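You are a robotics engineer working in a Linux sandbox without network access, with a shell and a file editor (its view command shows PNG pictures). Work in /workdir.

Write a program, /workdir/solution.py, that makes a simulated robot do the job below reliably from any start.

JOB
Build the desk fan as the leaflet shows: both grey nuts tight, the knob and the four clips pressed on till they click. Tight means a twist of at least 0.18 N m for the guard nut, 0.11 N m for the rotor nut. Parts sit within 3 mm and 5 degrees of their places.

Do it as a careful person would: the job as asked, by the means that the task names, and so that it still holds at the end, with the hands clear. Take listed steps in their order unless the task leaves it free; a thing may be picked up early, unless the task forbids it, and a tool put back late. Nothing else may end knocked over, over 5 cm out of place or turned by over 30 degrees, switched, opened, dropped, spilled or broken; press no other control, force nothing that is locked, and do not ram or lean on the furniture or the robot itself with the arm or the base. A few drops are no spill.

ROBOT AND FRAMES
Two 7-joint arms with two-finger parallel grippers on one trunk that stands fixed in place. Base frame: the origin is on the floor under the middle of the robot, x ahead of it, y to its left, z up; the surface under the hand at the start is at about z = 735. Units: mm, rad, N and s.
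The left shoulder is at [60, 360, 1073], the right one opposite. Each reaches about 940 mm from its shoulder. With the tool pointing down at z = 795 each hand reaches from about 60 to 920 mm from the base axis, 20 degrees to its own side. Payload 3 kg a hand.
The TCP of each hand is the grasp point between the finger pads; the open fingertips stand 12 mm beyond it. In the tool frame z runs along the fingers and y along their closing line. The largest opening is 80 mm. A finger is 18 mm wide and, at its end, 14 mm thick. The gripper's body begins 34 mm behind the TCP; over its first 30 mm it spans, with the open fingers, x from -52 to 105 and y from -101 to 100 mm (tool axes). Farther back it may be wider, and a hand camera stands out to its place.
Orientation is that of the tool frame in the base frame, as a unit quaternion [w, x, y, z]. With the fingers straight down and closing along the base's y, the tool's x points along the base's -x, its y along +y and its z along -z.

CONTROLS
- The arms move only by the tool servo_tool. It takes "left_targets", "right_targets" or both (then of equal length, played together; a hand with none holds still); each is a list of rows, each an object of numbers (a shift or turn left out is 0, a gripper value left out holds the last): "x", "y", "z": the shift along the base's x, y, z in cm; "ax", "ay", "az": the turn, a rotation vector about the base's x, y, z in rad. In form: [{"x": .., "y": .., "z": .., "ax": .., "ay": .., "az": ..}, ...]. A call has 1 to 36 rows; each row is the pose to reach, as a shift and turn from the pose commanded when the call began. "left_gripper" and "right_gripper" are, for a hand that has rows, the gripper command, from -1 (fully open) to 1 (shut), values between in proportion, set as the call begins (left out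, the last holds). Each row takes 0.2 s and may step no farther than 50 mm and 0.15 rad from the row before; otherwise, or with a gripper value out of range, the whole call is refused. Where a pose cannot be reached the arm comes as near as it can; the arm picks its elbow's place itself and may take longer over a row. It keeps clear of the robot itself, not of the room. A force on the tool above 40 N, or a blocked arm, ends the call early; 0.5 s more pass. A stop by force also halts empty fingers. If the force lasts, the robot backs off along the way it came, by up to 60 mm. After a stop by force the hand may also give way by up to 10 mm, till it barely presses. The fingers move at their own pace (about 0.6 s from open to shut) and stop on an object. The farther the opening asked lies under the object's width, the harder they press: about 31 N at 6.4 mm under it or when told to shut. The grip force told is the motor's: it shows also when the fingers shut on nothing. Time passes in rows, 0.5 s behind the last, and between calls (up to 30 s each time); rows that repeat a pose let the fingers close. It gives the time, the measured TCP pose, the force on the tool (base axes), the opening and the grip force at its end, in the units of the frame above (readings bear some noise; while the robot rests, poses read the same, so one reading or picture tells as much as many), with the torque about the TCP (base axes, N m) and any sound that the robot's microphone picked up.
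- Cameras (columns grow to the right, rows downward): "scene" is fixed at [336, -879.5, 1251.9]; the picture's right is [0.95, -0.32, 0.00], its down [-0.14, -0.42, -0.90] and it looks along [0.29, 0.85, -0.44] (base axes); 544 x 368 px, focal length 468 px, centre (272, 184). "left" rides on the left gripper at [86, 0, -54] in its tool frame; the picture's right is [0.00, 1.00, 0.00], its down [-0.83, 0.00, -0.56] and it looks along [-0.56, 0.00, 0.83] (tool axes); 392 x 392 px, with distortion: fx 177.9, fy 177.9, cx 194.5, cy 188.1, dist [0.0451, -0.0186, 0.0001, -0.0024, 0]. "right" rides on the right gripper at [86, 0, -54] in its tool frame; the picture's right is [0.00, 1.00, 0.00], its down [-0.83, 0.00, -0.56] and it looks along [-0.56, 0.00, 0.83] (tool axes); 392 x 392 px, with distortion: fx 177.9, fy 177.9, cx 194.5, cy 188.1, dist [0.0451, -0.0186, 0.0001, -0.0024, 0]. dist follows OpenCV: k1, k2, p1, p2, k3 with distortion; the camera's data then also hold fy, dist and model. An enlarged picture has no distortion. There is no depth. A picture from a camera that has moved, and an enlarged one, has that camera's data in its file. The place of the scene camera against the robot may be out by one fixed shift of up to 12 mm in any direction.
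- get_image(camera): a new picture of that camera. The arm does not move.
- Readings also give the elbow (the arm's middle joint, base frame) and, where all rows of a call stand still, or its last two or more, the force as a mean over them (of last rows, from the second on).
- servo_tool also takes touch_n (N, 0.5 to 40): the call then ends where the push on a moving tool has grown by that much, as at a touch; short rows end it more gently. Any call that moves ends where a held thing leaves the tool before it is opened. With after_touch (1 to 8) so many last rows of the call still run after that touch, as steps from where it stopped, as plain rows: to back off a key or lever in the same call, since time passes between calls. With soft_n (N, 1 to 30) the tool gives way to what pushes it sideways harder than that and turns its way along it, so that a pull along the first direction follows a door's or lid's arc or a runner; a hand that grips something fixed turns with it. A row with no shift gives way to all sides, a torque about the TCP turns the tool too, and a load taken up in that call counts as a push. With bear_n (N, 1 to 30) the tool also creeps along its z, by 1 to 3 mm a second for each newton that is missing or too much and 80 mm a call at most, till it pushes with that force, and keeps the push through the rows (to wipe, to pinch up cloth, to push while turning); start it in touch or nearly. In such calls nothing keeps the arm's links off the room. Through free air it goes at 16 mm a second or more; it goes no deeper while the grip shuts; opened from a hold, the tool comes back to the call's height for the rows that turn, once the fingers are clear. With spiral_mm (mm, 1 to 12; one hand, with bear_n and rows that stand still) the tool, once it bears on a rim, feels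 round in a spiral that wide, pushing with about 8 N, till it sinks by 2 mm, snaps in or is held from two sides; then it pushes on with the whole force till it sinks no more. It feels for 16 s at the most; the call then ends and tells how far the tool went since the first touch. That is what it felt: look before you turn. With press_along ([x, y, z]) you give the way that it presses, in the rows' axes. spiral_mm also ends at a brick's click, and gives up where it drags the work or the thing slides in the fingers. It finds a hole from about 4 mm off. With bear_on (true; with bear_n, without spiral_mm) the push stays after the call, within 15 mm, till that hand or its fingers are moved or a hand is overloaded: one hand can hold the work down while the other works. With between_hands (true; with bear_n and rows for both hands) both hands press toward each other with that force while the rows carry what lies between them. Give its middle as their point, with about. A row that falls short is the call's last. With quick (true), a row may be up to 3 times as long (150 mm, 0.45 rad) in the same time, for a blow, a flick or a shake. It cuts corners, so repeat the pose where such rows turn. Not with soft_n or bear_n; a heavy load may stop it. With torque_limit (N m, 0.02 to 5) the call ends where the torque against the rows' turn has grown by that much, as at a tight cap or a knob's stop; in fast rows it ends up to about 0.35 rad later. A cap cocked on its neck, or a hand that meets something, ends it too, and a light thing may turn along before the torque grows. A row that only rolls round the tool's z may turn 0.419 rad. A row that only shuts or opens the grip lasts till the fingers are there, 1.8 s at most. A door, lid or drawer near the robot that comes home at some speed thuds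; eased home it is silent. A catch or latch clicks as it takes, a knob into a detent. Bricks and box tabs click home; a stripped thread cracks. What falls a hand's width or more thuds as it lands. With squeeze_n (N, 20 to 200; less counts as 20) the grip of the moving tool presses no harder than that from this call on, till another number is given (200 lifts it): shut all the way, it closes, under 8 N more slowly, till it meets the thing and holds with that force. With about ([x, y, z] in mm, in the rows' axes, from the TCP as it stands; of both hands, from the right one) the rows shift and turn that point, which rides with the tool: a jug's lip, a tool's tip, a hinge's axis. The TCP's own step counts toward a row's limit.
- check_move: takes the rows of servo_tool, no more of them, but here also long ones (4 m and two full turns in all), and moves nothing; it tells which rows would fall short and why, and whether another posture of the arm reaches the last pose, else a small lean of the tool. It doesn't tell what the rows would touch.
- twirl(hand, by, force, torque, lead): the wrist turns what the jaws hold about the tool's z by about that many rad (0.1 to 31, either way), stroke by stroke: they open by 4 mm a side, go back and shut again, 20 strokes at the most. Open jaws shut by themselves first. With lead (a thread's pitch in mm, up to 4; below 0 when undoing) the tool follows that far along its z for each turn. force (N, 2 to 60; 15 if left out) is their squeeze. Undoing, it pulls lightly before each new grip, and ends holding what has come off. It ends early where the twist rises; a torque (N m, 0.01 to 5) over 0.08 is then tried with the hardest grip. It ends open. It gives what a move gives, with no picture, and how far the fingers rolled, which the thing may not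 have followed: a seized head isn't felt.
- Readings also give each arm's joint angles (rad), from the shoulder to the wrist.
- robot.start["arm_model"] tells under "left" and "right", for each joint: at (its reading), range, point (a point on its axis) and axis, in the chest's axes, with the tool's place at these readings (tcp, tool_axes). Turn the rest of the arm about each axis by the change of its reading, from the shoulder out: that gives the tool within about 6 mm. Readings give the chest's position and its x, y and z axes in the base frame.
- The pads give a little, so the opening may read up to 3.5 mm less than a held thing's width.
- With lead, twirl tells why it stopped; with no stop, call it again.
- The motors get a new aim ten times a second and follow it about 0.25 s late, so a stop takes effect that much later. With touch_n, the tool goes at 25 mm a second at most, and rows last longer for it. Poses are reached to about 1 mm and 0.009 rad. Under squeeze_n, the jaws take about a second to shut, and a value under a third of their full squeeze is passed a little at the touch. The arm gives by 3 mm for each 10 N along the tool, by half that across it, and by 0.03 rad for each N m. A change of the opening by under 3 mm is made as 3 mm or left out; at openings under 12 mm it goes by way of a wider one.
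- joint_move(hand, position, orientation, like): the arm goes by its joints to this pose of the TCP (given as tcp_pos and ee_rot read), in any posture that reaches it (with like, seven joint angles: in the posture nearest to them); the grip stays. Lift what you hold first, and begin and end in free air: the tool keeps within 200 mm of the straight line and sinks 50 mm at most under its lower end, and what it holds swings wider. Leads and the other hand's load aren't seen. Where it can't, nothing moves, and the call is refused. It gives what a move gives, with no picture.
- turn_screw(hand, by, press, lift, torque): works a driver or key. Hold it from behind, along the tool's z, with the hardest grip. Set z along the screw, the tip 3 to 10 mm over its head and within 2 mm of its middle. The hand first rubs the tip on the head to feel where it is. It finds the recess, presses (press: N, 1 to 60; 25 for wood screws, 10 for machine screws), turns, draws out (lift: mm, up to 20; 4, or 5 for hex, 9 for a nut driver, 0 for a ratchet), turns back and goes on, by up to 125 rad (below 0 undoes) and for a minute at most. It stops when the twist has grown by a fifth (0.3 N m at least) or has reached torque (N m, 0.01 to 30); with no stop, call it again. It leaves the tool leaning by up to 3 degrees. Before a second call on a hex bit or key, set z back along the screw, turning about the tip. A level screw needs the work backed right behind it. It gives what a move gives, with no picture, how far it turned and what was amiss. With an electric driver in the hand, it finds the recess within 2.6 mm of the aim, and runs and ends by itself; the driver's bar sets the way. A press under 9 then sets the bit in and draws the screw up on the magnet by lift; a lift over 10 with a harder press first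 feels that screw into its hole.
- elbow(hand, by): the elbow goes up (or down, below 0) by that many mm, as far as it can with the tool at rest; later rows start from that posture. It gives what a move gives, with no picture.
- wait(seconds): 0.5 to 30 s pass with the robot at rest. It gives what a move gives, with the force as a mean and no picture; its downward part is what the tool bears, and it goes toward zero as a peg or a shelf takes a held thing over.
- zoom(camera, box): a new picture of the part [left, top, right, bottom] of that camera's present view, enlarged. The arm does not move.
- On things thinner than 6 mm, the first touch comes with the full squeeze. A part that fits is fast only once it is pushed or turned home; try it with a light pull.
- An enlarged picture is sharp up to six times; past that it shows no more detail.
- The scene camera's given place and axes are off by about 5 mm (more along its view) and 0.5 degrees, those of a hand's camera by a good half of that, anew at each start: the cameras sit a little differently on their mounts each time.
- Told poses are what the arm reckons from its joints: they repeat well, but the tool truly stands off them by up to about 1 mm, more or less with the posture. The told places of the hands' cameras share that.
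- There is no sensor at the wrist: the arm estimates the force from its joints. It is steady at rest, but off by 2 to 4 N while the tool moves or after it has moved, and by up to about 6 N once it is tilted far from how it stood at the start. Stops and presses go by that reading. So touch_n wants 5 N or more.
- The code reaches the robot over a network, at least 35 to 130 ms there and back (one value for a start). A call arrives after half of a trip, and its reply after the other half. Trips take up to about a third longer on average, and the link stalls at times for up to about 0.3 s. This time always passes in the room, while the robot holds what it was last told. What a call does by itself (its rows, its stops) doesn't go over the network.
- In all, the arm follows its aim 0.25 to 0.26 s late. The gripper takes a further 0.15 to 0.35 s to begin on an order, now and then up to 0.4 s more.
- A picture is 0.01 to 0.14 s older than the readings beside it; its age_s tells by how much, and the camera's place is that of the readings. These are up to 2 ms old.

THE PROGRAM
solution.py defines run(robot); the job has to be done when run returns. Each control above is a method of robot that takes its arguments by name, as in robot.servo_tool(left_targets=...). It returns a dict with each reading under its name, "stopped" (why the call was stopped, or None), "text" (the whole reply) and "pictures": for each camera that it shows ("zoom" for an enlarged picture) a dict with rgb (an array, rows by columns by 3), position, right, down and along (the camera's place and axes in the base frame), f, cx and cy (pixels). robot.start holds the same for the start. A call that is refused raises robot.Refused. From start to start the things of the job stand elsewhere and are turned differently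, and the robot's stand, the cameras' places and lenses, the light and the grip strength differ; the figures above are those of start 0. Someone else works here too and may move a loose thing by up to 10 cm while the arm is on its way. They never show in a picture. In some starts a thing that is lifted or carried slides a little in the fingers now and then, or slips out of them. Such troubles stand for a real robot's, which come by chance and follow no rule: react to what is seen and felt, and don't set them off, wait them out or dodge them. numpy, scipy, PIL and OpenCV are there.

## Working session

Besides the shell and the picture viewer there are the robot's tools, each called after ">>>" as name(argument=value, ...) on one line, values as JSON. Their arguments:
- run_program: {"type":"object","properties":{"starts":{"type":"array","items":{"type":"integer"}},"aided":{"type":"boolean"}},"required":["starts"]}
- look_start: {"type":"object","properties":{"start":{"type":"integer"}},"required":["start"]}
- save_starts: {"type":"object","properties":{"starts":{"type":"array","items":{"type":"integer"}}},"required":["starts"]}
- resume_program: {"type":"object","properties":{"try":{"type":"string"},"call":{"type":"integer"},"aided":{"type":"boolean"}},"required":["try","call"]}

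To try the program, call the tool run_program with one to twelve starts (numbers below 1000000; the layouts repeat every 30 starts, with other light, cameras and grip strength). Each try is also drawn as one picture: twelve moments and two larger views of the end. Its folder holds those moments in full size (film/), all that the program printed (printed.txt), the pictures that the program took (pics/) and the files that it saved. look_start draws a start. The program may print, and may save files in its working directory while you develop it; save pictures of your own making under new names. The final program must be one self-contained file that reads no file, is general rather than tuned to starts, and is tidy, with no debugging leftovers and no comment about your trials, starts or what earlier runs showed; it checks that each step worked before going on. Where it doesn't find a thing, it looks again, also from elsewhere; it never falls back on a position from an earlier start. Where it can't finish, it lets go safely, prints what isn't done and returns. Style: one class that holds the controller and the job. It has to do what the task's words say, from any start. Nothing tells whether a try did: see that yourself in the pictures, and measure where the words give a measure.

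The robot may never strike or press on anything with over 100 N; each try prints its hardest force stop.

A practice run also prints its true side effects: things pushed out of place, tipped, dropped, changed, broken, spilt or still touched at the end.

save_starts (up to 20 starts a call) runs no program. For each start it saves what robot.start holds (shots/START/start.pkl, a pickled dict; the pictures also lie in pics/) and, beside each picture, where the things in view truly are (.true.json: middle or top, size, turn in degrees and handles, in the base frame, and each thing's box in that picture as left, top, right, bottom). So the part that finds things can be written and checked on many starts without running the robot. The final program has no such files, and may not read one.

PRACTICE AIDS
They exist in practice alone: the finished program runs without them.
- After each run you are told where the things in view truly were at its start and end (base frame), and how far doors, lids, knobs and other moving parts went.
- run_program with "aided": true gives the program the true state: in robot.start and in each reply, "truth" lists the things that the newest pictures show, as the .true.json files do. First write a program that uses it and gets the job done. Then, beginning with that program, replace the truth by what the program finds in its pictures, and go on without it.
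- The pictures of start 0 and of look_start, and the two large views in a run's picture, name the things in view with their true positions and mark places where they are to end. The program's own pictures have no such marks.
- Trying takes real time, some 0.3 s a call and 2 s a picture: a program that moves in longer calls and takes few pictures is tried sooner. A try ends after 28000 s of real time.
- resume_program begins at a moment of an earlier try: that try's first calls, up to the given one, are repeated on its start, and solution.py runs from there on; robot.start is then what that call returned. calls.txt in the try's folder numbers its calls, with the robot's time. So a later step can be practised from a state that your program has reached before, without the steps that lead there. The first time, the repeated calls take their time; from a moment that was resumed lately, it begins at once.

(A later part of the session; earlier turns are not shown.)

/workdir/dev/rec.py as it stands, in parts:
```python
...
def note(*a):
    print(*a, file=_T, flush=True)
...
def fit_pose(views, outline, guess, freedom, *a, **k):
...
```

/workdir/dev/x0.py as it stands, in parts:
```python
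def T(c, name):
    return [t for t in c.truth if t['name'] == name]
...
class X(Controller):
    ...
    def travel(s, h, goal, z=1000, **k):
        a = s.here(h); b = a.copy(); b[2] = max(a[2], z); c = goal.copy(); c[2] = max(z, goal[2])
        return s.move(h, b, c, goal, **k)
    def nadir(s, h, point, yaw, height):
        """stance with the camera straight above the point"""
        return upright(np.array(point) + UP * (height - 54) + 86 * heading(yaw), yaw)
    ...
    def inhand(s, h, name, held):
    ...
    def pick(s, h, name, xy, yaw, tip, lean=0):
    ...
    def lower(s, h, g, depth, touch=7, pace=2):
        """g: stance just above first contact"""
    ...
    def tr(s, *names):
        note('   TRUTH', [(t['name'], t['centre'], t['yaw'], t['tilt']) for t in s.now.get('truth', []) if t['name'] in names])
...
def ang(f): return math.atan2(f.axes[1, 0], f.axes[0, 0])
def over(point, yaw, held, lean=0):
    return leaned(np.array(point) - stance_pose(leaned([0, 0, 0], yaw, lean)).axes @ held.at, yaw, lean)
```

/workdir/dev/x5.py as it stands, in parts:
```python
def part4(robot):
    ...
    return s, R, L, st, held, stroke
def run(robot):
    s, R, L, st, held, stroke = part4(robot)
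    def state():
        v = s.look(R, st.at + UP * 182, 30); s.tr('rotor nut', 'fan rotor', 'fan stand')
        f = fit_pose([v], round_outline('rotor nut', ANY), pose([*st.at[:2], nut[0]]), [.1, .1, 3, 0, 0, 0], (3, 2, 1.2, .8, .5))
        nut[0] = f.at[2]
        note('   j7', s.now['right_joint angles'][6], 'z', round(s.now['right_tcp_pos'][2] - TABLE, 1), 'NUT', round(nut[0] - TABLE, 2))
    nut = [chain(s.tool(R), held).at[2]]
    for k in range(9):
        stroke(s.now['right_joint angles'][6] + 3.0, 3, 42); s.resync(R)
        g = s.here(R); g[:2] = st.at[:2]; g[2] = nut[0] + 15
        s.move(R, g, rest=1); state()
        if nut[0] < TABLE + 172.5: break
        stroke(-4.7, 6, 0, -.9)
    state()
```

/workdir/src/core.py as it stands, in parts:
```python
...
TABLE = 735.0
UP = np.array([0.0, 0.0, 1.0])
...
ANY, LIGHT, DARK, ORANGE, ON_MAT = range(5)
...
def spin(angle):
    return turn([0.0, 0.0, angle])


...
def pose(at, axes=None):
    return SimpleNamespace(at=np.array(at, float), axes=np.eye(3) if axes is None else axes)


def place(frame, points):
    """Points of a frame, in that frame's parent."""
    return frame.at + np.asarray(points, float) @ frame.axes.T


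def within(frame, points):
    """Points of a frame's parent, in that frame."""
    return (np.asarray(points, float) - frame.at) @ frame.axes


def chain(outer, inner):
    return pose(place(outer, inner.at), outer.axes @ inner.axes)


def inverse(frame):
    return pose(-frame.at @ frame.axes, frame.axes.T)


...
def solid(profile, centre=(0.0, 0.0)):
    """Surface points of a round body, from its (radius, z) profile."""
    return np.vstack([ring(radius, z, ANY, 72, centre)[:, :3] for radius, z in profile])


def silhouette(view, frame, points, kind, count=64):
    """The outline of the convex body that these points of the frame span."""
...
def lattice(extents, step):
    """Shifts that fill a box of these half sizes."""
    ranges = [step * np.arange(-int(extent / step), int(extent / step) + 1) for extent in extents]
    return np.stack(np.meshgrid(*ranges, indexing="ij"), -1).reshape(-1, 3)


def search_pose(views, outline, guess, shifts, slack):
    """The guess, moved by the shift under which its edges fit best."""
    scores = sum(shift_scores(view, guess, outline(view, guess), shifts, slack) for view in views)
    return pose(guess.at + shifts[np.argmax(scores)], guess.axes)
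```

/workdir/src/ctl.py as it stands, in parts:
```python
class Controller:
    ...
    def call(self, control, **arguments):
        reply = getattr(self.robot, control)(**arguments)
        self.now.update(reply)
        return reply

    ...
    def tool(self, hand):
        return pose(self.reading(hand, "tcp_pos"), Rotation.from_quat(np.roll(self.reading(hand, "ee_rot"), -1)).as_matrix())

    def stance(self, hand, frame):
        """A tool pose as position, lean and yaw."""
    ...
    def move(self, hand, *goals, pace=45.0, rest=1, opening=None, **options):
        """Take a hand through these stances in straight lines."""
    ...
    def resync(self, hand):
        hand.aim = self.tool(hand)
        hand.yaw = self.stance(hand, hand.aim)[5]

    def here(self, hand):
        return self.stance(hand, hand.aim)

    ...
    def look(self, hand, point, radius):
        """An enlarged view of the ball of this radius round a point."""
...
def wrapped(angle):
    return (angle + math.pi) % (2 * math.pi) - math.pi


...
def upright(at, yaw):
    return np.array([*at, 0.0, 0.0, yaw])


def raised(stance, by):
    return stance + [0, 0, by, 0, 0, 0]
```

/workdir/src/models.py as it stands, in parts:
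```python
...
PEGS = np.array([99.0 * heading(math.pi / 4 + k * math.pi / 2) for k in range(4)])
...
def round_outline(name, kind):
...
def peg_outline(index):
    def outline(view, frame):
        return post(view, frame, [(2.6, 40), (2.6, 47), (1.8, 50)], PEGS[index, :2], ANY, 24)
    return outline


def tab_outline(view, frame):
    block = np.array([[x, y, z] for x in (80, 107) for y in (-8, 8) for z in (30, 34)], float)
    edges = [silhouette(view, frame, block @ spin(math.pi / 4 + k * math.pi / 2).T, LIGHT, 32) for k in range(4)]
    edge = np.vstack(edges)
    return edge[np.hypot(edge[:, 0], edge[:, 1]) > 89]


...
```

```bash
cd /workdir && cat > tools/tr.py <<'EOF'
import sys,re,glob
t=open(glob.glob(f'/workdir/runs/{sys.argv[1]}*/trace.txt')[0]).read()
i=t.find('replay ends'); t=t[max(i,0):]
pat=sys.argv[2] if len(sys.argv)>2 else '.'
for l in t.split('\n'):
    if ' zoom ' in l or not re.search(pat,l): continue
    l=re.sub(r"servo_tool |turn\(deg\)|<run|<part\d|'|\.0(?=[,\]\)])","",l); l=re.sub(r"(left|right)_gripper","g",l); l=re.sub(r"(\.\d\d)\d+",r"\1",l); l=re.sub(r" +"," ",l)
    print(l[:int(sys.argv[3]) if len(sys.argv)>3 else 200])
EOF
python tools/tr.py 024
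```

```text
replay ends with the next call ----
 TRUTH [(shaft spacer, [563, -98, 880], 148, 0)]
c180 t=271.9 r n=11 move<travel | [447.5, -429.8, 1036.8] F [-3.2, 2.2, 0.1] M [-0.25, -0.39, -0.14] w 33.9 0.1 | 
c181 t=275.7 l n=16 {g: -0.60} move<travel<spot | [788.2, 109.9, 810.9] F [-0.2, 0, -0.9] M [-0.13, -0.01, 0.15] w 64.3 0.1 | 
c183 t=277.0 l n=3 move<spot<pick | [729.8, 128.6, 789.3] F [0.2, -0.3, -0.6] M [0.07, 0.06, -0.03] w 64.3 0.1 | 
 fit035 spot at [731.4 128.48 734.81] moved [ 0.8 0.18 -0.19] [ 0. 0. -0.] support 0.83
c185 t=278.6 l n=5 move<pick | [730.4, 127.8, 761.5] F [-1.3, -0.4, 0.3] M [0.1, -0.08, 0.04] w 64.3 0.1 | 
c186 t=280.6 l n=5 {g: 1.0} move<pick | [730.4, 127.8, 761.6] F [-1.4, -0.4, 0.4] M [0.1, -0.08, 0.02] w 39.0 31.0 | 
 fit036 inhand at [731.12 127.94 735.02] moved [-0.41 0.08 0. ] [-1.62 -2.65 -0. ] support 0.81
 in hand [-0.44 -0.04 26.69] was [-0.86 0. 26.69] axis [ 3.24 0.72 -57.2 ]
c188 t=281.9 l n=3 move<pick | [730.5, 128.3, 801.6] F [-1.2, -0.5, -1] M [0.1, -0.17, 0.14] w 39.0 31.0 | 
 fit037 inhand at [731.49 128.38 774.98] moved [-0.19 0.04 0. ] [-0.5 -0.81 -0. ] support 0.77
 in hand [-0.66 -0.02 26.69] was [-0.86 0. 26.69] axis [ 1.14 0.2 -57.28]
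c190 t=285.4 l n=14 move<travel<head | [643.8, -124.3, 977.8] F [-1.3, -2.1, -0.4] M [0.23, -0.29, 0.21] w 39.0 31.3 | 
 fit038 head at [562.52 -98.54 734.51] moved [-0.15 0.45 0.17] [-0. -0. 0.01] support 0.92
c193 t=286.7 l n=3 move<travel | [561, -98.1, 961.3] F [-1.5, -0.2, -0.6] M [0.05, -0.21, 0.19] w 39.0 30.9 | 
 fit039 inhand at [561.79 -98.06 934.2 ] moved [-0.11 0.1 0. ] [-0.03 0.17 -0. ] support 0.84
 in hand [-0.73 0.06 26.69] was [-0.86 0. 26.69] axis [ 0.07 0.04 -57.3 ]
c195 t=287.6 l n=1 move<lower | [561.1, -98.1, 955.6] F [-0.7, -0.4, 0.4] M [0, -0.15, 0.14] w 39.0 30.5 | 
c196 t=289.2 l n=5 move<lower | [561.2, -98.3, 945.6] F [-1.6, -1.7, 0.3] M [0.21, -0.2, 0.14] w 39.0 31.3 | 
 lag [-0.5 -0.01 0. ]
c197 t=293.9 l n=21 {touch_n: 7} move<lower | [561.9, -98.7, 908.1] F [-0.9, 0, 0.5] M [0.17, -0.11, 0.13] w 39.0 31.0 | 
 ROTOR bottom [ 0.1 -0.4 146.89]
 TRUTH [(fan rotor, [560, -102, 893], -78, 0)]
c199 t=295.8 l n=4 {g: -0.39} move | [561.9, -98.7, 908.1] F [-0.9, 0, 0.7] M [0.17, -0.1, 0.13] w 56.0 0.0 | 
c200 t=296.9 l n=3 move | [561.5, -98.4, 978.4] F [-1.6, -1.9, 1] M [0.02, -0.31, 0.04] w 56.0 0.0 | 
 TRUTH [(fan rotor, [560, -102, 887], -78, 0)]
c202 t=300.7 l n=15 move<travel | [419, 430.1, 1039.6] F [-0.7, -0.3, 1.6] M [-0.02, -0.02, 0.03] w 56.0 0.0 | 
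c203 t=305.7 r n=22 {g: -0.30} move<travel<spot | [813.8, -334.9, 810.1] F [-2.4, 1.1, 0.4] M [-0.12, -0.46, -0.12] w 51.8 0.2 | 
c205 t=306.9 r n=3 move<spot<pick | [752.2, -335.6, 790.1] F [-3.8, 1.6, 1.5] M [-0.39, -0.42, -0.03] w 51.8 0.0 | 
 fit040 spot at [ 751.56 -335.11 733.73] moved [ 0.56 -0.11 -1.27] [-0. -0. -0.] support 0.66
c207 t=308.6 r n=5 move<pick | [752.4, -335.4, 747.9] F [-2.6, -0.4, 1.9] M [0.1, -0.36, -0.05] w 51.8 0.1 | 
c208 t=310.5 r n=5 {g: 1.0} move<pick | [752.4, -335.4, 747.9] F [-2.6, -0.5, 1.9] M [0.11, -0.37, -0.05] w 27.2 31.2 | 
 fit041 inhand at [ 752.11 -335.19 733.49] moved [0.61 0.08 0. ] [-0.11 -0.31 -0. ] support 0.85
 in hand [ 0.14 0.08 14.17] was [ 0.75 0. 14.18] axis [ 0.65 0.11 -57.29]
c210 t=311.8 r n=3 move<pick | [752.2, -335, 788.8] F [-3.5, 0.8, 1.4] M [-0.1, -0.36, 0.11] w 27.2 31.3 | 
 fit042 inhand at [ 751.39 -335.15 774. ] moved [-0.02 0.11 -0. ] [0.11 0.82 0. ] support 0.74
 in hand [ 0.77 0.11 14.18] was [ 0.75 0. 14.18] axis [ -0.48 -0.11 -57.29]
c212 t=315.2 r n=14 move<travel<head | [648.8, -98.6, 978.1] F [-1.9, 0.2, 1.9] M [-0.06, -0.26, 0.09] w 27.2 30.9 | 
 fit043 head at [562.27 -98.53 734.74] moved [-0.25 0. 0.23] [ 0. -0. 0.] support 0.98
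c215 t=316.8 r n=4 move<travel | [563.3, -99, 948.8] F [-4.2, 1.3, 0.7] M [-0.23, -0.58, 0.28] w 27.2 31.2 | 
 fit044 inhand at [562.94 -98.79 933.89] moved [ 0.24 0.06 -0. ] [0. 0.32 0. ] support 0.79
 in hand [ 0.51 0.06 14.18] was [ 0.75 0. 14.18] axis [ 0.02 -0. -57.3 ]
c217 t=317.7 r n=1 move<lower | [563.7, -98.7, 944.1] F [-4.7, 1.4, 1.3] M [-0.04, -0.54, 0.36] w 27.2 31.1 | 
c218 t=319.3 r n=5 move<lower | [564.1, -98.9, 933.5] F [-3, 2.4, 1.9] M [-0.23, -0.52, 0.13] w 27.2 31.2 | 
 lag [ 1.08 -0.37 0. ]
c219 t=321.7 r n=17 {touch_n: 7} move<lower | [562.9, -98.1, 928] F [-3.8, 1.2, 2.2] M [-0.18, -0.67, 0.05] w 27.2 31.3 | STOP stopped in row 9 (right hand): touch | 
 RNUT bottom [ -0.2 0.43 179.09]
 TRUTH [(fan rotor, [561, -102, 887], -78, 0), (rotor nut, [562, -98, 923], 126, 0)]
c221 t=325.1 r n=12 {g: -0.05} stroke | [562.5, -98.9, 927.7] F [-1.3, 0.4, 0.4] M [-0.08, -0.27, 0.12] w 42.2 0.0 | 
c222 t=326.1 r n=2 move | [562.4, -98, 928.9] F [-1.2, 1.2, 0.7] M [-0.24, -0.22, 0.18] w 42.2 0.1 | 
 TRUTH [(fan stand, [538, -102, 826], -81, 0), (fan rotor, [561, -102, 887], -78, 0), (rotor nut, [562, -98, 923], 126, 0)]
 fit045 state at [562.26 -98.52 914.34] moved [-0.01 0.02 0.51] [-0. -0. 0.] support 0.46
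 j7 -2.85 z 193.9 NUT 179.34
c224 t=330.8 r n=18 {g: 1.0} stroke | [562.2, -97.7, 928] F [-2.1, 1.9, 1.4] M [-0.05, -0.23, -0.01] w 26.6 30.7 | 
c225 t=334.8 r n=15 {g: -0.05} stroke | [562.2, -97.2, 928.7] F [-2.9, 2.1, 0.5] M [-0.12, -0.36, 0.07] w 41.6 0.2 | 
c226 t=335.7 r n=2 move | [562.9, -99, 928.5] F [-4.4, 2.6, -0.1] M [-0.16, -0.67, 0.22] w 41.6 0.1 | 
 TRUTH [(fan stand, [538, -102, 826], -81, 0), (fan rotor, [560, -102, 887], -78, 0), (rotor nut, [562, -98, 922], -143, 0)]
 fit046 state at [562.25 -98.49 912.36] moved [-0.02 0.04 -1.98] [-0. -0. 0.] support 0.83
 j7 -2.80 z 193.5 NUT 177.36
c228 t=340.4 r n=18 {g: 1.0} stroke | [563.1, -99.2, 927.6] F [0, 4.2, 2.4] M [-0.47, -0.52, 0.11] w 26.6 31.0 | 
c229 t=344.3 r n=15 {g: -0.05} stroke | [562.9, -99.5, 928.2] F [-2.8, 1.5, 1.7] M [-0.34, -0.37, 0.03] w 41.6 0.1 | 
c230 t=345.3 r n=2 move | [562.2, -97.7, 927.2] F [-2.5, 0.4, 1.8] M [-0.14, -0.46, 0.05] w 41.6 0.1 | 
 TRUTH [(fan stand, [539, -103, 826], -82, 0), (fan rotor, [561, -103, 887], -79, 0), (rotor nut, [564, -99, 921], -54, 0)]
 fit047 state at [562.27 -98.55 911.18] moved [ 0.01 -0.02 -1.18] [ 0. 0. -0.] support 0.49
 j7 -2.80 z 192.2 NUT 176.18
c232 t=349.9 r n=18 {g: 1.0} stroke | [563.6, -99.3, 926.1] F [-0.6, -0.5, 0.1] M [-0.46, -0.85, 0.07] w 26.6 30.2 | 
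c233 t=354.4 r n=15 {g: -0.05} stroke | [562.5, -98, 925.7] F [-3.1, 0, 2.3] M [0.04, -0.36, 0.12] w 41.6 0.1 | 
c234 t=355.4 r n=2 move | [562, -99, 926.6] F [-3, 0.5, 1.8] M [0.09, -0.4, 0.17] w 41.6 0.0 | 
 TRUTH [(fan stand, [539, -102, 826], -82, 0), (fan rotor, [561, -102, 887], -79, 0), (rotor nut, [564, -98, 920], 36, 0)]
 fit048 state at [562.28 -98.58 909.83] moved [ 0.01 -0.05 -1.35] [ 0. 0. -0.] support 0.84
 j7 -2.82 z 191.6 NUT 174.83
c236 t=360.1 r n=18 {g: 1.0} stroke | [563.5, -100.2, 926.8] F [2.8, -2.4, 2.3] M [-0.11, -0.18, 0.26] w 26.6 31.1 | 
c237 t=364.9 r n=15 {g: -0.05} stroke | [562.1, -98.3, 926] F [-3.2, 1.1, 2.3] M [-0.11, -0.38, 0.08] w 41.6 0.0 | 
c238 t=365.9 r n=2 move | [561.8, -98.8, 924.5] F [-2.5, 0.7, 1.1] M [-0.3, -0.22, 0] w 41.6 0.0 | 
 TRUTH [(fan stand, [540, -102, 826], -82, 0), (fan rotor, [562, -102, 887], -79, 0), (rotor nut, [564, -99, 920], 126, 0)]
 fit049 state at [562.27 -98.55 908.57] moved [ 0.01 -0.01 -1.26] [ 0. 0. -0.] support 0.49
 j7 -2.80 z 189.5 NUT 173.57
c240 t=370.5 r n=18 {g: 1.0} stroke | [563, -100.2, 923.8] F [1.3, 0.6, 0.8] M [-0.2, -0.38, 0.18] w 26.6 30.9 | 
c241 t=375.3 r n=15 {g: -0.05} stroke | [562, -98.9, 924.2] F [-2.7, -1, 0.7] M [0.15, -0.27, 0.16] w 41.6 0.0 | 
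c242 t=376.3 r n=2 move | [562.3, -98.9, 923.3] F [-1.7, -1, 0.6] M [0.08, -0.17, 0.02] w 41.6 0.1 | 
 TRUTH [(fan stand, [539, -102, 826], -82, 0), (fan rotor, [561, -101, 887], -79, 0), (rotor nut, [563, -98, 919], -144, 0)]
 fit050 state at [562.27 -98.54 908.02] moved [-0. -0. -0.56] [0. 0. 0.] support 0.96
 j7 -2.79 z 188.3 NUT 173.02
c244 t=381.1 r n=18 {g: 1.0} stroke | [564.2, -100.5, 922.7] F [0.6, -1.5, 1.2] M [-0.23, -0.72, 0] w 26.6 31.1 | 
c245 t=385.4 r n=15 {g: -0.05} stroke | [562.3, -98.7, 922.5] F [-2.9, 2, 1.2] M [-0.21, -0.32, -0.01] w 41.6 0.0 | 
c246 t=386.3 r n=2 move | [562.1, -98.6, 922.4] F [-3, 2.1, 1] M [-0.29, -0.39, 0.03] w 41.6 0.1 | 
 TRUTH [(fan stand, [539, -103, 826], -83, 0), (fan rotor, [561, -103, 887], -80, 0), (rotor nut, [564, -100, 918], -54, 0)]
 fit051 state at [562.27 -98.54 907.23] moved [ 0. -0.01 -0.79] [ 0. 0. -0.] support 0.33
 j7 -2.81 z 187.4 NUT 172.23
 TRUTH [(fan stand, [539, -103, 826], -83, 0), (fan rotor, [561, -103, 887], -80, 0), (rotor nut, [564, -100, 918], -54, 0)]
 fit052 state at [562.27 -98.54 907.13] moved [ 0. -0. -0.1] [ 0. 0. -0.] support 0.38
 j7 -2.81 z 187.4 NUT 172.13
cpu 2.3 calls 248 t 386.3
```

View /workdir/runs/024_start0/film.png

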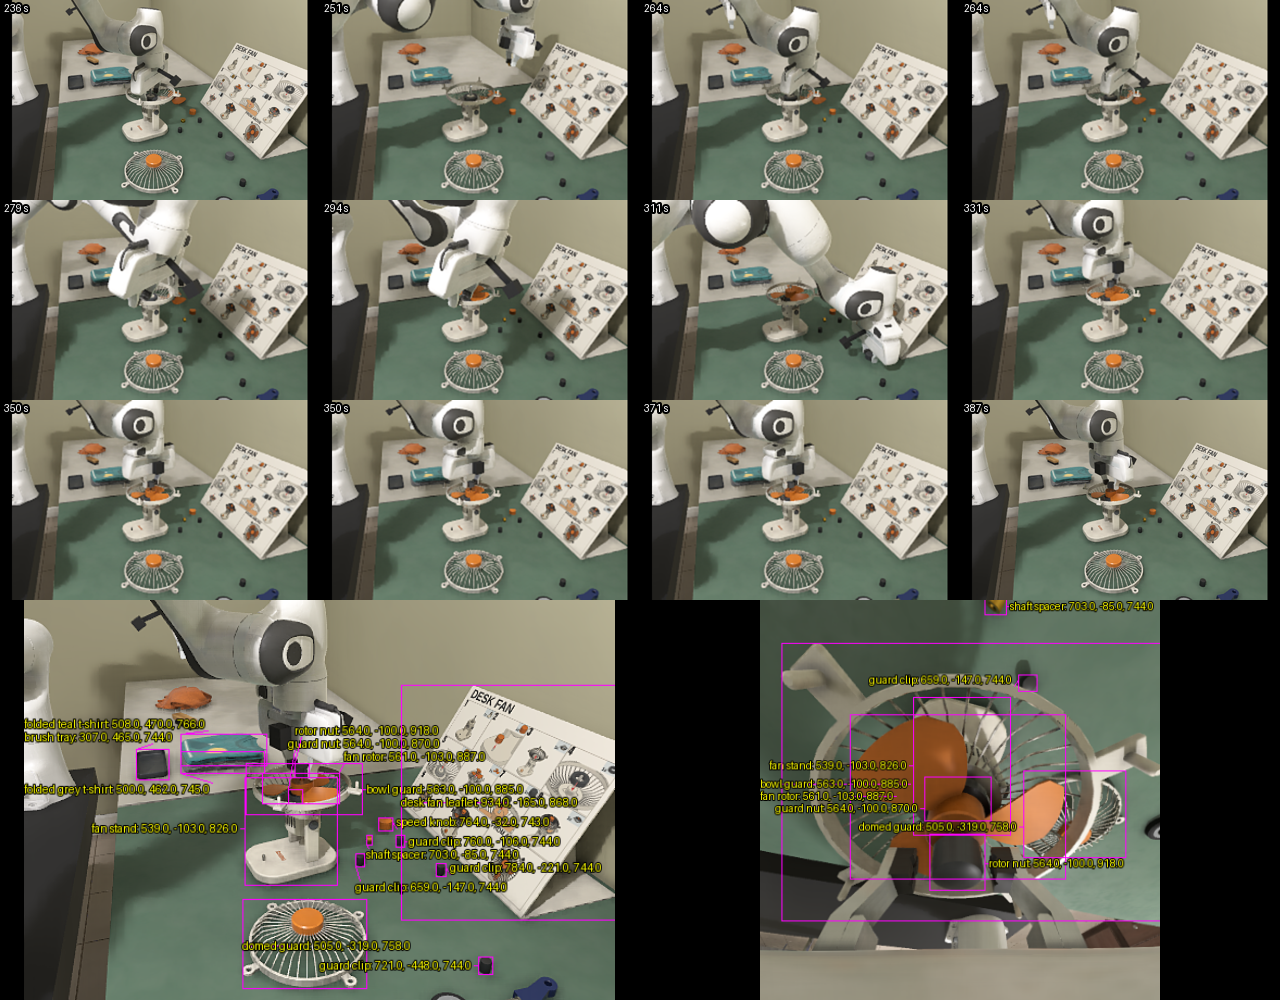

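```bash
cd /workdir
python - <<'EOF'
t=open('/workdir/dev/x5.py').read()
t=t[:t.index("def run(robot):")]
t+='''
def part5(robot):
    s, R, L, st, held, stroke = part4(robot)
    def state():
        v = s.look(R, st.at + UP * 182, 30); s.tr('rotor nut', 'fan rotor', 'fan stand')
        f = fit_pose([v], round_outline('rotor nut', ANY), pose([*st.at[:2], nut[0]]), [.1, .1, 3, 0, 0, 0], (3, 2, 1.2, .8, .5))
        note('   j7', s.now['right_joint angles'][6], 'z', round(s.now['right_tcp_pos'][2] - TABLE, 1), 'NUT', round(f.at[2] - TABLE, 2))
    nut = [chain(s.tool(R), held).at[2]]
    for k in range(7):
        stroke(s.now['right_joint angles'][6] + 3.0, 3, 42); s.resync(R)
        g = s.here(R); g[:2] = st.at[:2]; g[2] = nut[0] + 15
        s.move(R, g, rest=1); state()
        stroke(-4.7, 6, 0, -.9); nut[0] -= .93
    stroke(s.now['right_joint angles'][6] + 3.0, 3, 42); s.resync(R)
    g = s.here(R); g[:2] = st.at[:2]; g[2] = nut[0] + 15
    s.move(R, g, rest=1); state()
    return s, R, L, st, state, stroke
def run(robot):
    s, R, L, st, state, stroke = part5(robot)
    r = s.call('twirl', hand='right', by=12, force=20, torque=.15, lead=1.25); state()
    note(r['text'][-300:])
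'''
open('/workdir/dev/x5.py','w').write(t)
EOF
python build.py src/core.py src/models.py src/ctl.py dev/x0.py dev/x3.py dev/x4.py dev/x5.py dev/rec.py 021:158
```

```text
built
```

>>> resume_program(try="021_start0", call=158, aided=true)

```text
start 0: the program ran to its end; ended at 410 s after 95 calls; force stops 0; side effects: none; picture: runs/025_start0/film.png
truly, at the start (base frame, mm): fan stand middle [539.0, -105.0, 826.0], turned -73.0 degrees; bowl guard middle [483.0, 82.0, 760.0], turned 89.0 degrees; shaft spacer middle [699.0, -83.0, 739.0], turned -29.0 degrees; fan rotor middle [729.0, 125.0, 746.0], turned -78.0 degrees; domed guard middle [505.0, -319.0, 758.0], turned 63.0 degrees; speed knob middle [764.0, -32.0, 743.0], turned 39.0 degrees; guard nut middle [688.0, -374.0, 741.0], turned 177.0 degrees; rotor nut middle [752.0, -335.0, 743.0], turned 126.0 degrees; guard clip middle [784.0, -221.0, 744.0], turned -161.0 degrees; guard clip middle [760.0, -106.0, 744.0], turned -167.0 degrees; guard clip middle [659.0, -147.0, 744.0], turned 16.0 degrees; guard clip middle [721.0, -448.0, 744.0], turned -110.0 degrees; suitcase wheel middle [550.0, -499.0, 741.0], turned -90.0 degrees; suitcase wheel middle [636.0, -499.0, 741.0], turned -90.0 degrees; suitcase wheel middle [550.0, -585.0, 741.0], turned -90.0 degrees; suitcase wheel middle [636.0, -585.0, 741.0], turned -90.0 degrees
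truly, at the end (base frame, mm): fan stand middle [538.0, -103.0, 826.0], turned -82.0 degrees; bowl guard middle [562.0, -99.0, 885.0], turned 98.0 degrees; shaft spacer middle [563.0, -99.0, 880.0], turned 146.0 degrees; fan rotor middle [561.0, -103.0, 896.0], turned -79.0 degrees; domed guard middle [505.0, -319.0, 758.0], turned 63.0 degrees; speed knob middle [764.0, -32.0, 743.0], turned 39.0 degrees; guard nut middle [563.0, -99.0, 870.0], turned 179.0 degrees; rotor nut middle [563.0, -99.0, 916.0], turned 126.0 degrees; guard clip middle [784.0, -221.0, 744.0], turned -161.0 degrees; guard clip middle [760.0, -106.0, 744.0], turned -167.0 degrees; guard clip middle [659.0, -147.0, 744.0], turned 16.0 degrees; guard clip middle [721.0, -448.0, 744.0], turned -110.0 degrees; folded teal t-shirt middle [508.0, 470.0, 766.0], turned -89.0 degrees; folded grey t-shirt middle [500.0, 462.0, 745.0], turned -91.0 degrees; brush tray middle [307.0, 465.0, 744.0], turned -90.0 degrees; desk fan leaflet middle [934.0, -165.0, 868.0], turned -90.0 degrees
```

```bash
cd /workdir && python tools/tr.py 025 'TRUTH|bottom|STOP|twirl|NUT|fingers' 220
```

```text
 TRUTH [(fan stand, [538, -102, 826], -81, 0), (guard nut, [562, -98, 870], 180, 0)]
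 j7 -1.68 z 147.7 NUT 128.28
 SPACER bottom [ 0.44 -0.04 141.91]
 TRUTH [(shaft spacer, [563, -98, 881], 148, 0)]
 TRUTH [(shaft spacer, [563, -99, 880], 148, 0)]
c197 t=293.8 l n=21 {touch_n: 7} move<lower | [562.2, -98.8, 932] F [-1.4, 0, -0.8] M [0.14, -0.19, -0.04] w 39.0 31.1 | STOP stopped in row 11 (left hand): touch | 
 ROTOR bottom [ 0.41 -0.47 170.47]
 TRUTH [(fan rotor, [560, -102, 916], -78, 0)]
 TRUTH [(fan rotor, [560, -102, 896], -78, 0)]
c219 t=320.4 r n=16 {touch_n: 7} move<lower | [562.3, -98.6, 928.4] F [-2.5, 3.1, 1.9] M [-0.2, -0.53, -0.01] w 26.9 30.6 | STOP stopped in row 11 (right hand): touch | 
 RNUT bottom [ 0.31 0.1 178.89]
 TRUTH [(fan rotor, [560, -102, 896], -78, 0), (rotor nut, [562, -98, 923], 127, 0)]
 TRUTH [(fan stand, [538, -102, 826], -81, 0), (fan rotor, [560, -102, 896], -78, 0), (rotor nut, [562, -98, 923], 127, 0)]
 j7 -2.89 z 193.5 NUT 178.54
 TRUTH [(fan stand, [538, -102, 826], -81, 0), (fan rotor, [561, -102, 896], -78, 0), (rotor nut, [562, -98, 922], -143, 0)]
 j7 -2.86 z 192.1 NUT 177.49
 TRUTH [(fan stand, [538, -102, 826], -81, 0), (fan rotor, [560, -102, 896], -78, 0), (rotor nut, [562, -98, 921], -52, 0)]
 j7 -2.86 z 191.7 NUT 176.62
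 TRUTH [(fan stand, [538, -102, 826], -81, 0), (fan rotor, [560, -102, 896], -78, 0), (rotor nut, [562, -98, 920], 38, 0)]
 j7 -2.86 z 191.7 NUT 175.41
 TRUTH [(fan stand, [538, -103, 826], -82, 0), (fan rotor, [560, -103, 896], -79, 0), (rotor nut, [563, -99, 920], 128, 0)]
 j7 -2.87 z 189.8 NUT 174.34
 TRUTH [(fan stand, [538, -103, 826], -81, 0), (fan rotor, [561, -102, 896], -79, 0), (rotor nut, [562, -99, 919], -141, 0)]
 j7 -2.85 z 188.8 NUT 173.58
 TRUTH [(fan stand, [538, -103, 826], -81, 0), (fan rotor, [560, -103, 896], -78, 0), (rotor nut, [562, -99, 918], -50, 0)]
 j7 -2.85 z 188.1 NUT 172.65
 TRUTH [(fan stand, [538, -103, 826], -81, 0), (fan rotor, [561, -103, 896], -78, 0), (rotor nut, [562, -99, 917], 41, 0)]
 j7 -2.85 z 188.0 NUT 171.92
c252 t=410.2 twirl r n=0 {by: 12, force: 20, torque: 0.15, lead: 1.25} run<<module> | [562.7, -99.4, 921.5] F [-1.4, -0.5, 1.6] M [0.04, -0.32, 0.01] w 43.2 0.0 | STOP the twist at the wrist rose to the torque asked for 
 TRUTH [(fan stand, [538, -103, 826], -82, 0), (fan rotor, [561, -103, 896], -79, 0), (rotor nut, [563, -99, 916], 126, 0)]
 j7 0.70 z 186.5 NUT 171.46
fingers rolled: 3.96
```

```bash
cd /workdir && cat > dev/x6.py <<'EOF'
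def part6(robot):
    s, R, L, st, state, stroke = part5(robot)
    r = s.call('twirl', hand='right', by=12, force=20, torque=.15, lead=1.25); state()
    s.resync(R)
    q = s.now['right_joint angles']
    y = wrapped(R.yaw); y += 2 * math.pi * round((0.5 - q[6] - y) / (2 * math.pi)); R.yaw = y
    s.move(R, raised(s.here(R), 60))
    # mounted bowl
    def bowl_seen(view, frame):
        return np.vstack([silhouette(view, frame, solid([(86, 24), (86, 34)]), LIGHT, 96), tab_outline(view, frame)] + [peg_outline(i)(view, frame) for i in range(4)])
    bw = pose(st.at + UP * 125, spin(math.radians(98)))
    s.travel(R, s.nadir(R, bw.at + UP * 34, 0, 230), rest=2)
    vs = [s.look(R, bw.at + UP * 34, 120)] + [s.look(R, place(bw, p + UP * 40), 20) for p in PEGS]
    bw = fit_pose(vs, bowl_seen, bw, [3, 3, 1, 0, 0, .05], (3, 2, 1.2, .8, .6)); s.tr('bowl guard')
    # dome
    t = T(s, 'domed guard')[0]
    d = pose([*t['centre'][:2], TABLE], spin(math.radians(t['yaw'])))
    yaw = wrapped(math.radians(t['yaw']) - math.pi / 4)
    s.travel(R, s.nadir(R, d.at, yaw, 250), opening=70)
    vs = [s.look(R, d.at + UP * 20, 120)] + [s.look(R, place(d, p + UP * 2), 20) for p in PEGS]
    d = search_pose(vs[:1], dome_outline, d, lattice((8, 8, 0), 1), 1)
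    d = fit_pose(vs, dome_outline, d, [3, 3, 1, 0, 0, .05], (3, 2, 1.2, .8, .6))
    g = upright(d.at + UP * 50, yaw)
    s.move(R, raised(g, 40), rest=0); s.move(R, g, pace=10, rest=2, touch_n=8)
    held = chain(inverse(s.tool(R)), d)
    s.move(R, opening=0, rest=5)
    def check(held):
        g = chain(s.tool(R), held)
        vs = [s.look(R, place(g, p + UP * 2), 22) for p in PEGS if within(s.tool(R), place(g, p))[0] > -50] + [s.look(R, g.at + UP * 40, 34)]
        f = fit_pose(vs, dome_outline, chain(vs[0].tool, held), [2, 2, 1.5, .02, .02, .05], (3, 2, 1.2, .8, .6))
        s.tr('domed guard')
        return chain(inverse(vs[0].tool), f)
    s.move(R, raised(g, 40), pace=20, rest=2)
    held = check(held)
    k = round(wrapped(ang(chain(s.tool(R), held)) - ang(bw)) / (math.pi / 2))
    def goal(z): return s.stance(R, chain(pose(bw.at + UP * z, bw.axes @ spin(k * math.pi / 2)), inverse(held)))
    s.travel(R, goal(80), z=1010, rest=2)
    held = check(held)
    s.move(R, goal(60), pace=10, rest=2)
    check(held)
    g = s.lower(R, goal(53), 21, pace=1.5)
    note('   DOME bottom', chain(s.tool(R), held).at - st.at)
    check(held)
    s.move(R, opening=66, rest=4)
    s.move(R, raised(s.here(R), 80))
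    s.look(R, bw.at + UP * 40, 120); s.tr('domed guard', 'bowl guard')
    return s, R, L, st, bw
def clip(s, R, bw, xy, i, forces=(8, 12, 16, 20, 25, 30), tilt=0):
    peg = place(bw, PEGS[i] + UP * 50)
    out = math.atan2(*(peg - bw.at)[1::-1])
    yaw = out + math.pi
    yaw = (yaw + 1.5) % (2 * math.pi) - 1.5
    held = s.pick(R, 'clip', xy, 0, 5)
    s.travel(R, upright(peg + UP * 85, yaw), rest=2)
    v1 = s.look(R, peg, 16)
    s.move(R, upright(peg + UP * 42, yaw), rest=2)
    v2 = s.look(R, peg, 16)
    f = search_pose([v1, v2], peg_outline(i), bw, lattice((3, 3, 0), .5), .6)
    f = fit_pose([v1, v2], peg_outline(i), f, [2, 2, .5, 0, 0, 0], (1.2, .8, .5, .5))
    peg = place(f, PEGS[i] + UP * 50)
    s.inhand(R, 'clip', held)
    s.lower(R, over(peg + UP * 3, yaw, held), 18, pace=1.5)
    note('   CLIP bottom', chain(s.tool(R), held).at - bw.at)
    for n in forces:
        r = s.move(R, rest=6, bear_n=n, press_along=[-tilt * math.cos(out), -tilt * math.sin(out), -1])
        note('   CLIP bottom', chain(s.tool(R), held).at - bw.at)
        s.look(R, peg, 40); s.tr('fan stand', 'guard clip')
        if 'heard' in r['text']: break
    s.move(R, opening=32, rest=4)
    s.move(R, raised(s.here(R), 70))
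    s.look(R, peg, 40); s.tr('fan stand', 'guard clip')
def run(robot):
    s, R, L, st, bw = part6(robot)
    order = sorted(range(4), key=lambda i: -place(bw, PEGS[i])[0])
    clip(s, R, bw, (721, -448), order[0])
    clip(s, R, bw, (784, -221), order[3])
EOF
python build.py src/core.py src/models.py src/ctl.py dev/x0.py dev/x3.py dev/x4.py dev/x5.py dev/x6.py dev/rec.py 025:253
```

```text
built
```

>>> resume_program(try="025_start0", call=253, aided=true)

```text
start 0: the program ran to its end; ended at 410 s after 16 calls; force stops 0; side effects: none; picture: runs/026_start0/film.png
truly, at the start (base frame, mm): fan stand middle [539.0, -105.0, 826.0], turned -73.0 degrees; bowl guard middle [483.0, 82.0, 760.0], turned 89.0 degrees; shaft spacer middle [699.0, -83.0, 739.0], turned -29.0 degrees; fan rotor middle [729.0, 125.0, 746.0], turned -78.0 degrees; domed guard middle [505.0, -319.0, 758.0], turned 63.0 degrees; speed knob middle [764.0, -32.0, 743.0], turned 39.0 degrees; guard nut middle [688.0, -374.0, 741.0], turned 177.0 degrees; rotor nut middle [752.0, -335.0, 743.0], turned 126.0 degrees; guard clip middle [784.0, -221.0, 744.0], turned -161.0 degrees; guard clip middle [760.0, -106.0, 744.0], turned -167.0 degrees; guard clip middle [659.0, -147.0, 744.0], turned 16.0 degrees; guard clip middle [721.0, -448.0, 744.0], turned -110.0 degrees; suitcase wheel middle [550.0, -499.0, 741.0], turned -90.0 degrees; suitcase wheel middle [636.0, -499.0, 741.0], turned -90.0 degrees; suitcase wheel middle [550.0, -585.0, 741.0], turned -90.0 degrees; suitcase wheel middle [636.0, -585.0, 741.0], turned -90.0 degrees
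truly, at the end (base frame, mm): 
   _run(rec)
    ~~~~^^^^^
  File "solution.py", line 831, in run
    s, R, L, st, bw = part6(robot)
                      ~~~~~^^^^^^^
  File "solution.py", line 782, in part6
    s.move(R, raised(g, 40), rest=0); s.move(R, g, pace=10, rest=2, touch_n=8)
                                      ~~~~~~^^^^^^^^^^^^^^^^^^^^^^^^^^^^^^^^^^
  File "solution.py", line 410, in move
    reply = self.call("servo_tool", **{f"{hand.name}_targets": self.rows(hand.aim, part)}, **options)
  File "solution.py", line 368, in call
    reply = getattr(self.robot, control)(**arguments)
  File "solution.py", line 887, in g
    try: r = f(**k)
             ~^^^^^
           ~~~~~~~~~~~~^^
Refused: row 1 steps farther than a row can; nothing moved
```

```bash
cd /workdir && python tools/tr.py 026 'TRUTH|bottom|STOP|fit|bear|Error|lag' 240
```

```text
 TRUTH [(fan stand, [538, -103, 826], -82, 0), (fan rotor, [561, -103, 896], -79, 0), (rotor nut, [563, -99, 916], 126, 0)]
 fit053 state at [562.02 -98.73 906.46] moved [ 0. -0. -0.89] [-0. 0. -0.] support 0.69
 fit054 part6 at [561.61 -98.37 859.24] moved [-0.41 0.35 -0.73] [-0. 0. 0.86] support 0.79
 TRUTH []
 fit055 part6 at [ 505.67 -319.62 734.74] moved [-0.33 0.38 -0.26] [-0. -0. 0.48] support 0.60
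```

```bash
cd /workdir && python tools/tr.py 026 . 260 | head -30; tail -18 runs/026*/calls.txt
```

```text
replay ends with the next call ----
 TRUTH [(fan stand, [538, -103, 826], -82, 0), (fan rotor, [561, -103, 896], -79, 0), (rotor nut, [563, -99, 916], 126, 0)]
 fit053 state at [562.02 -98.73 906.46] moved [ 0. -0. -0.89] [-0. 0. -0.] support 0.69
 j7 0.70 z 186.5 NUT 171.46
c254 t=405.1 r n=3 move | [567.8, -101.3, 1129.1] F [-3.2, 1.3, 1.4] M [-0.11, -0.46, 0.16] w 0.0 0.0 | 
c255 t=405.9 r n=13 move<travel | [569.2, -101.1, 1128.3] F [-1.4, 1.5, 1.5] M [-0.11, -0.35, 0.11] w 0.0 0.1 | right hand out of reach, approached as far as the arm can: row 1 (row 1: joint 7 at its end (1 is at the shoulder); short by 8.0 mm and 0.10 rad)
 fit054 part6 at [561.61 -98.37 859.24] moved [-0.41 0.35 -0.73] [-0. 0. 0.86] support 0.79
 TRUTH []
c261 t=407.6 r n=16 {g: -0.75} move<travel | [569.2, -101.5, 1128.3] F [-1.8, 1.7, 2] M [-0.13, -0.36, 0.08] w 70.4 0.1 | right hand out of reach, approached as far as the arm can: row 1 (row 1: joint 7 at its end (1 is at the shoulder); short by 18.0 mm and 0
 fit055 part6 at [ 505.67 -319.62 734.74] moved [-0.33 0.38 -0.26] [-0. -0. 0.48] support 0.60
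c267 t=408.9 r n=13 move | [568.7, -102.2, 1127.3] F [-1.3, 1, 0.3] M [-0.03, -0.18, -0.12] w 70.4 0.1 | right hand out of reach, approached as far as the arm can: row 1 (row 1: joint 7 at its end (1 is at the shoulder); short by 28.0 mm and 0.12 rad)
c268 t=409.6 r n=36 {touch_n: 8} move | [568.7, -102.5, 1127.3] F [-1.7, 0.7, 1.1] M [-0.09, -0.15, -0.09] w 70.4 0.1 | right hand out of reach, approached as far as the arm can: row 1 (row 1: joint 7 at its end (1 is at the shoulder); short by 10.0 mm and 0.0
REFUSED row 1 steps farther than a row can; nothing moved
Traceback (most recent call last):
 File "solution.py", line 916, in run
 _run(rec)
 ~~~~^^^^^
 File "solution.py", line 831, in run
 s, R, L, st, bw = part6(robot)
 ~~~~~^^^^^^^
 File "solution.py", line 782, in part6
 s.move(R, raised(g, 40), rest=0); s.move(R, g, pace=10, rest=2, touch_n=8)
 ~~~~~~^^^^^^^^^^^^^^^^^^^^^^^^^^^^^^^^^^
 File "solution.py", line 410, in move
 reply = self.call("servo_tool", **{f"{hand.name}_targets": self.rows(hand.aim, part)}, **options)
 File "solution.py", line 368, in call
 reply = getattr(self.robot, control)(**arguments)
 File "solution.py", line 887, in g
 try: r = f(**k)
 ~^^^^^
251 398.3 s zoom
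252 401.6 s twirl
253 401.6 s zoom
254 405.1 s servo_tool
255 405.9 s servo_tool
256 405.9 s zoom
257 406.0 s zoom
258 406.1 s zoom
259 406.2 s zoom
260 406.3 s zoom
261 407.6 s servo_tool
262 407.7 s zoom
263 407.8 s zoom
264 407.8 s zoom
265 407.9 s zoom
266 408.0 s zoom
267 408.9 s servo_tool
268 409.6 s servo_tool
```

```bash
cd /workdir; python build.py src/core.py src/models.py src/ctl.py dev/x0.py dev/x3.py dev/x4.py dev/x5.py dev/x6.py dev/rec.py 021:158
```

```text
built
```

>>> resume_program(try="021_start0", call=158, aided=true)

```text
start 0: the program ran to its end; ended at 514 s after 200 calls; force stops 2, the hardest at 48 N; side effects: none; picture: runs/027_start0/film.png
truly, at the start (base frame, mm): fan stand middle [539.0, -105.0, 826.0], turned -73.0 degrees; bowl guard middle [483.0, 82.0, 760.0], turned 89.0 degrees; shaft spacer middle [699.0, -83.0, 739.0], turned -29.0 degrees; fan rotor middle [729.0, 125.0, 746.0], turned -78.0 degrees; domed guard middle [505.0, -319.0, 758.0], turned 63.0 degrees; speed knob middle [764.0, -32.0, 743.0], turned 39.0 degrees; guard nut middle [688.0, -374.0, 741.0], turned 177.0 degrees; rotor nut middle [752.0, -335.0, 743.0], turned 126.0 degrees; guard clip middle [784.0, -221.0, 744.0], turned -161.0 degrees; guard clip middle [760.0, -106.0, 744.0], turned -167.0 degrees; guard clip middle [659.0, -147.0, 744.0], turned 16.0 degrees; guard clip middle [721.0, -448.0, 744.0], turned -110.0 degrees; suitcase wheel middle [550.0, -499.0, 741.0], turned -90.0 degrees; suitcase wheel middle [636.0, -499.0, 741.0], turned -90.0 degrees; suitcase wheel middle [550.0, -585.0, 741.0], turned -90.0 degrees; suitcase wheel middle [636.0, -585.0, 741.0], turned -90.0 degrees
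truly, at the end (base frame, mm): fan stand middle [539.0, -102.0, 826.0], turned -82.0 degrees; bowl guard middle [563.0, -99.0, 885.0], turned 98.0 degrees; shaft spacer middle [563.0, -99.0, 880.0], turned 141.0 degrees; fan rotor middle [560.0, -102.0, 896.0], turned -89.0 degrees; domed guard middle [563.0, -100.0, 917.0], turned 98.0 degrees; speed knob middle [764.0, -32.0, 743.0], turned 39.0 degrees; guard nut middle [563.0, -99.0, 870.0], turned 179.0 degrees; rotor nut middle [563.0, -99.0, 916.0], turned 131.0 degrees; guard clip middle [263.0, 196.0, 743.0], turned -129.0 degrees; guard clip middle [760.0, -106.0, 744.0], turned -167.0 degrees; guard clip middle [659.0, -147.0, 744.0], turned 16.0 degrees; guard clip middle [642.0, -159.0, 909.0], turned 56.0 degrees; folded teal t-shirt middle [508.0, 470.0, 766.0], turned -89.0 degrees; folded grey t-shirt middle [500.0, 462.0, 745.0], turned -91.0 degrees; brush tray middle [307.0, 465.0, 744.0], turned -90.0 degrees
```

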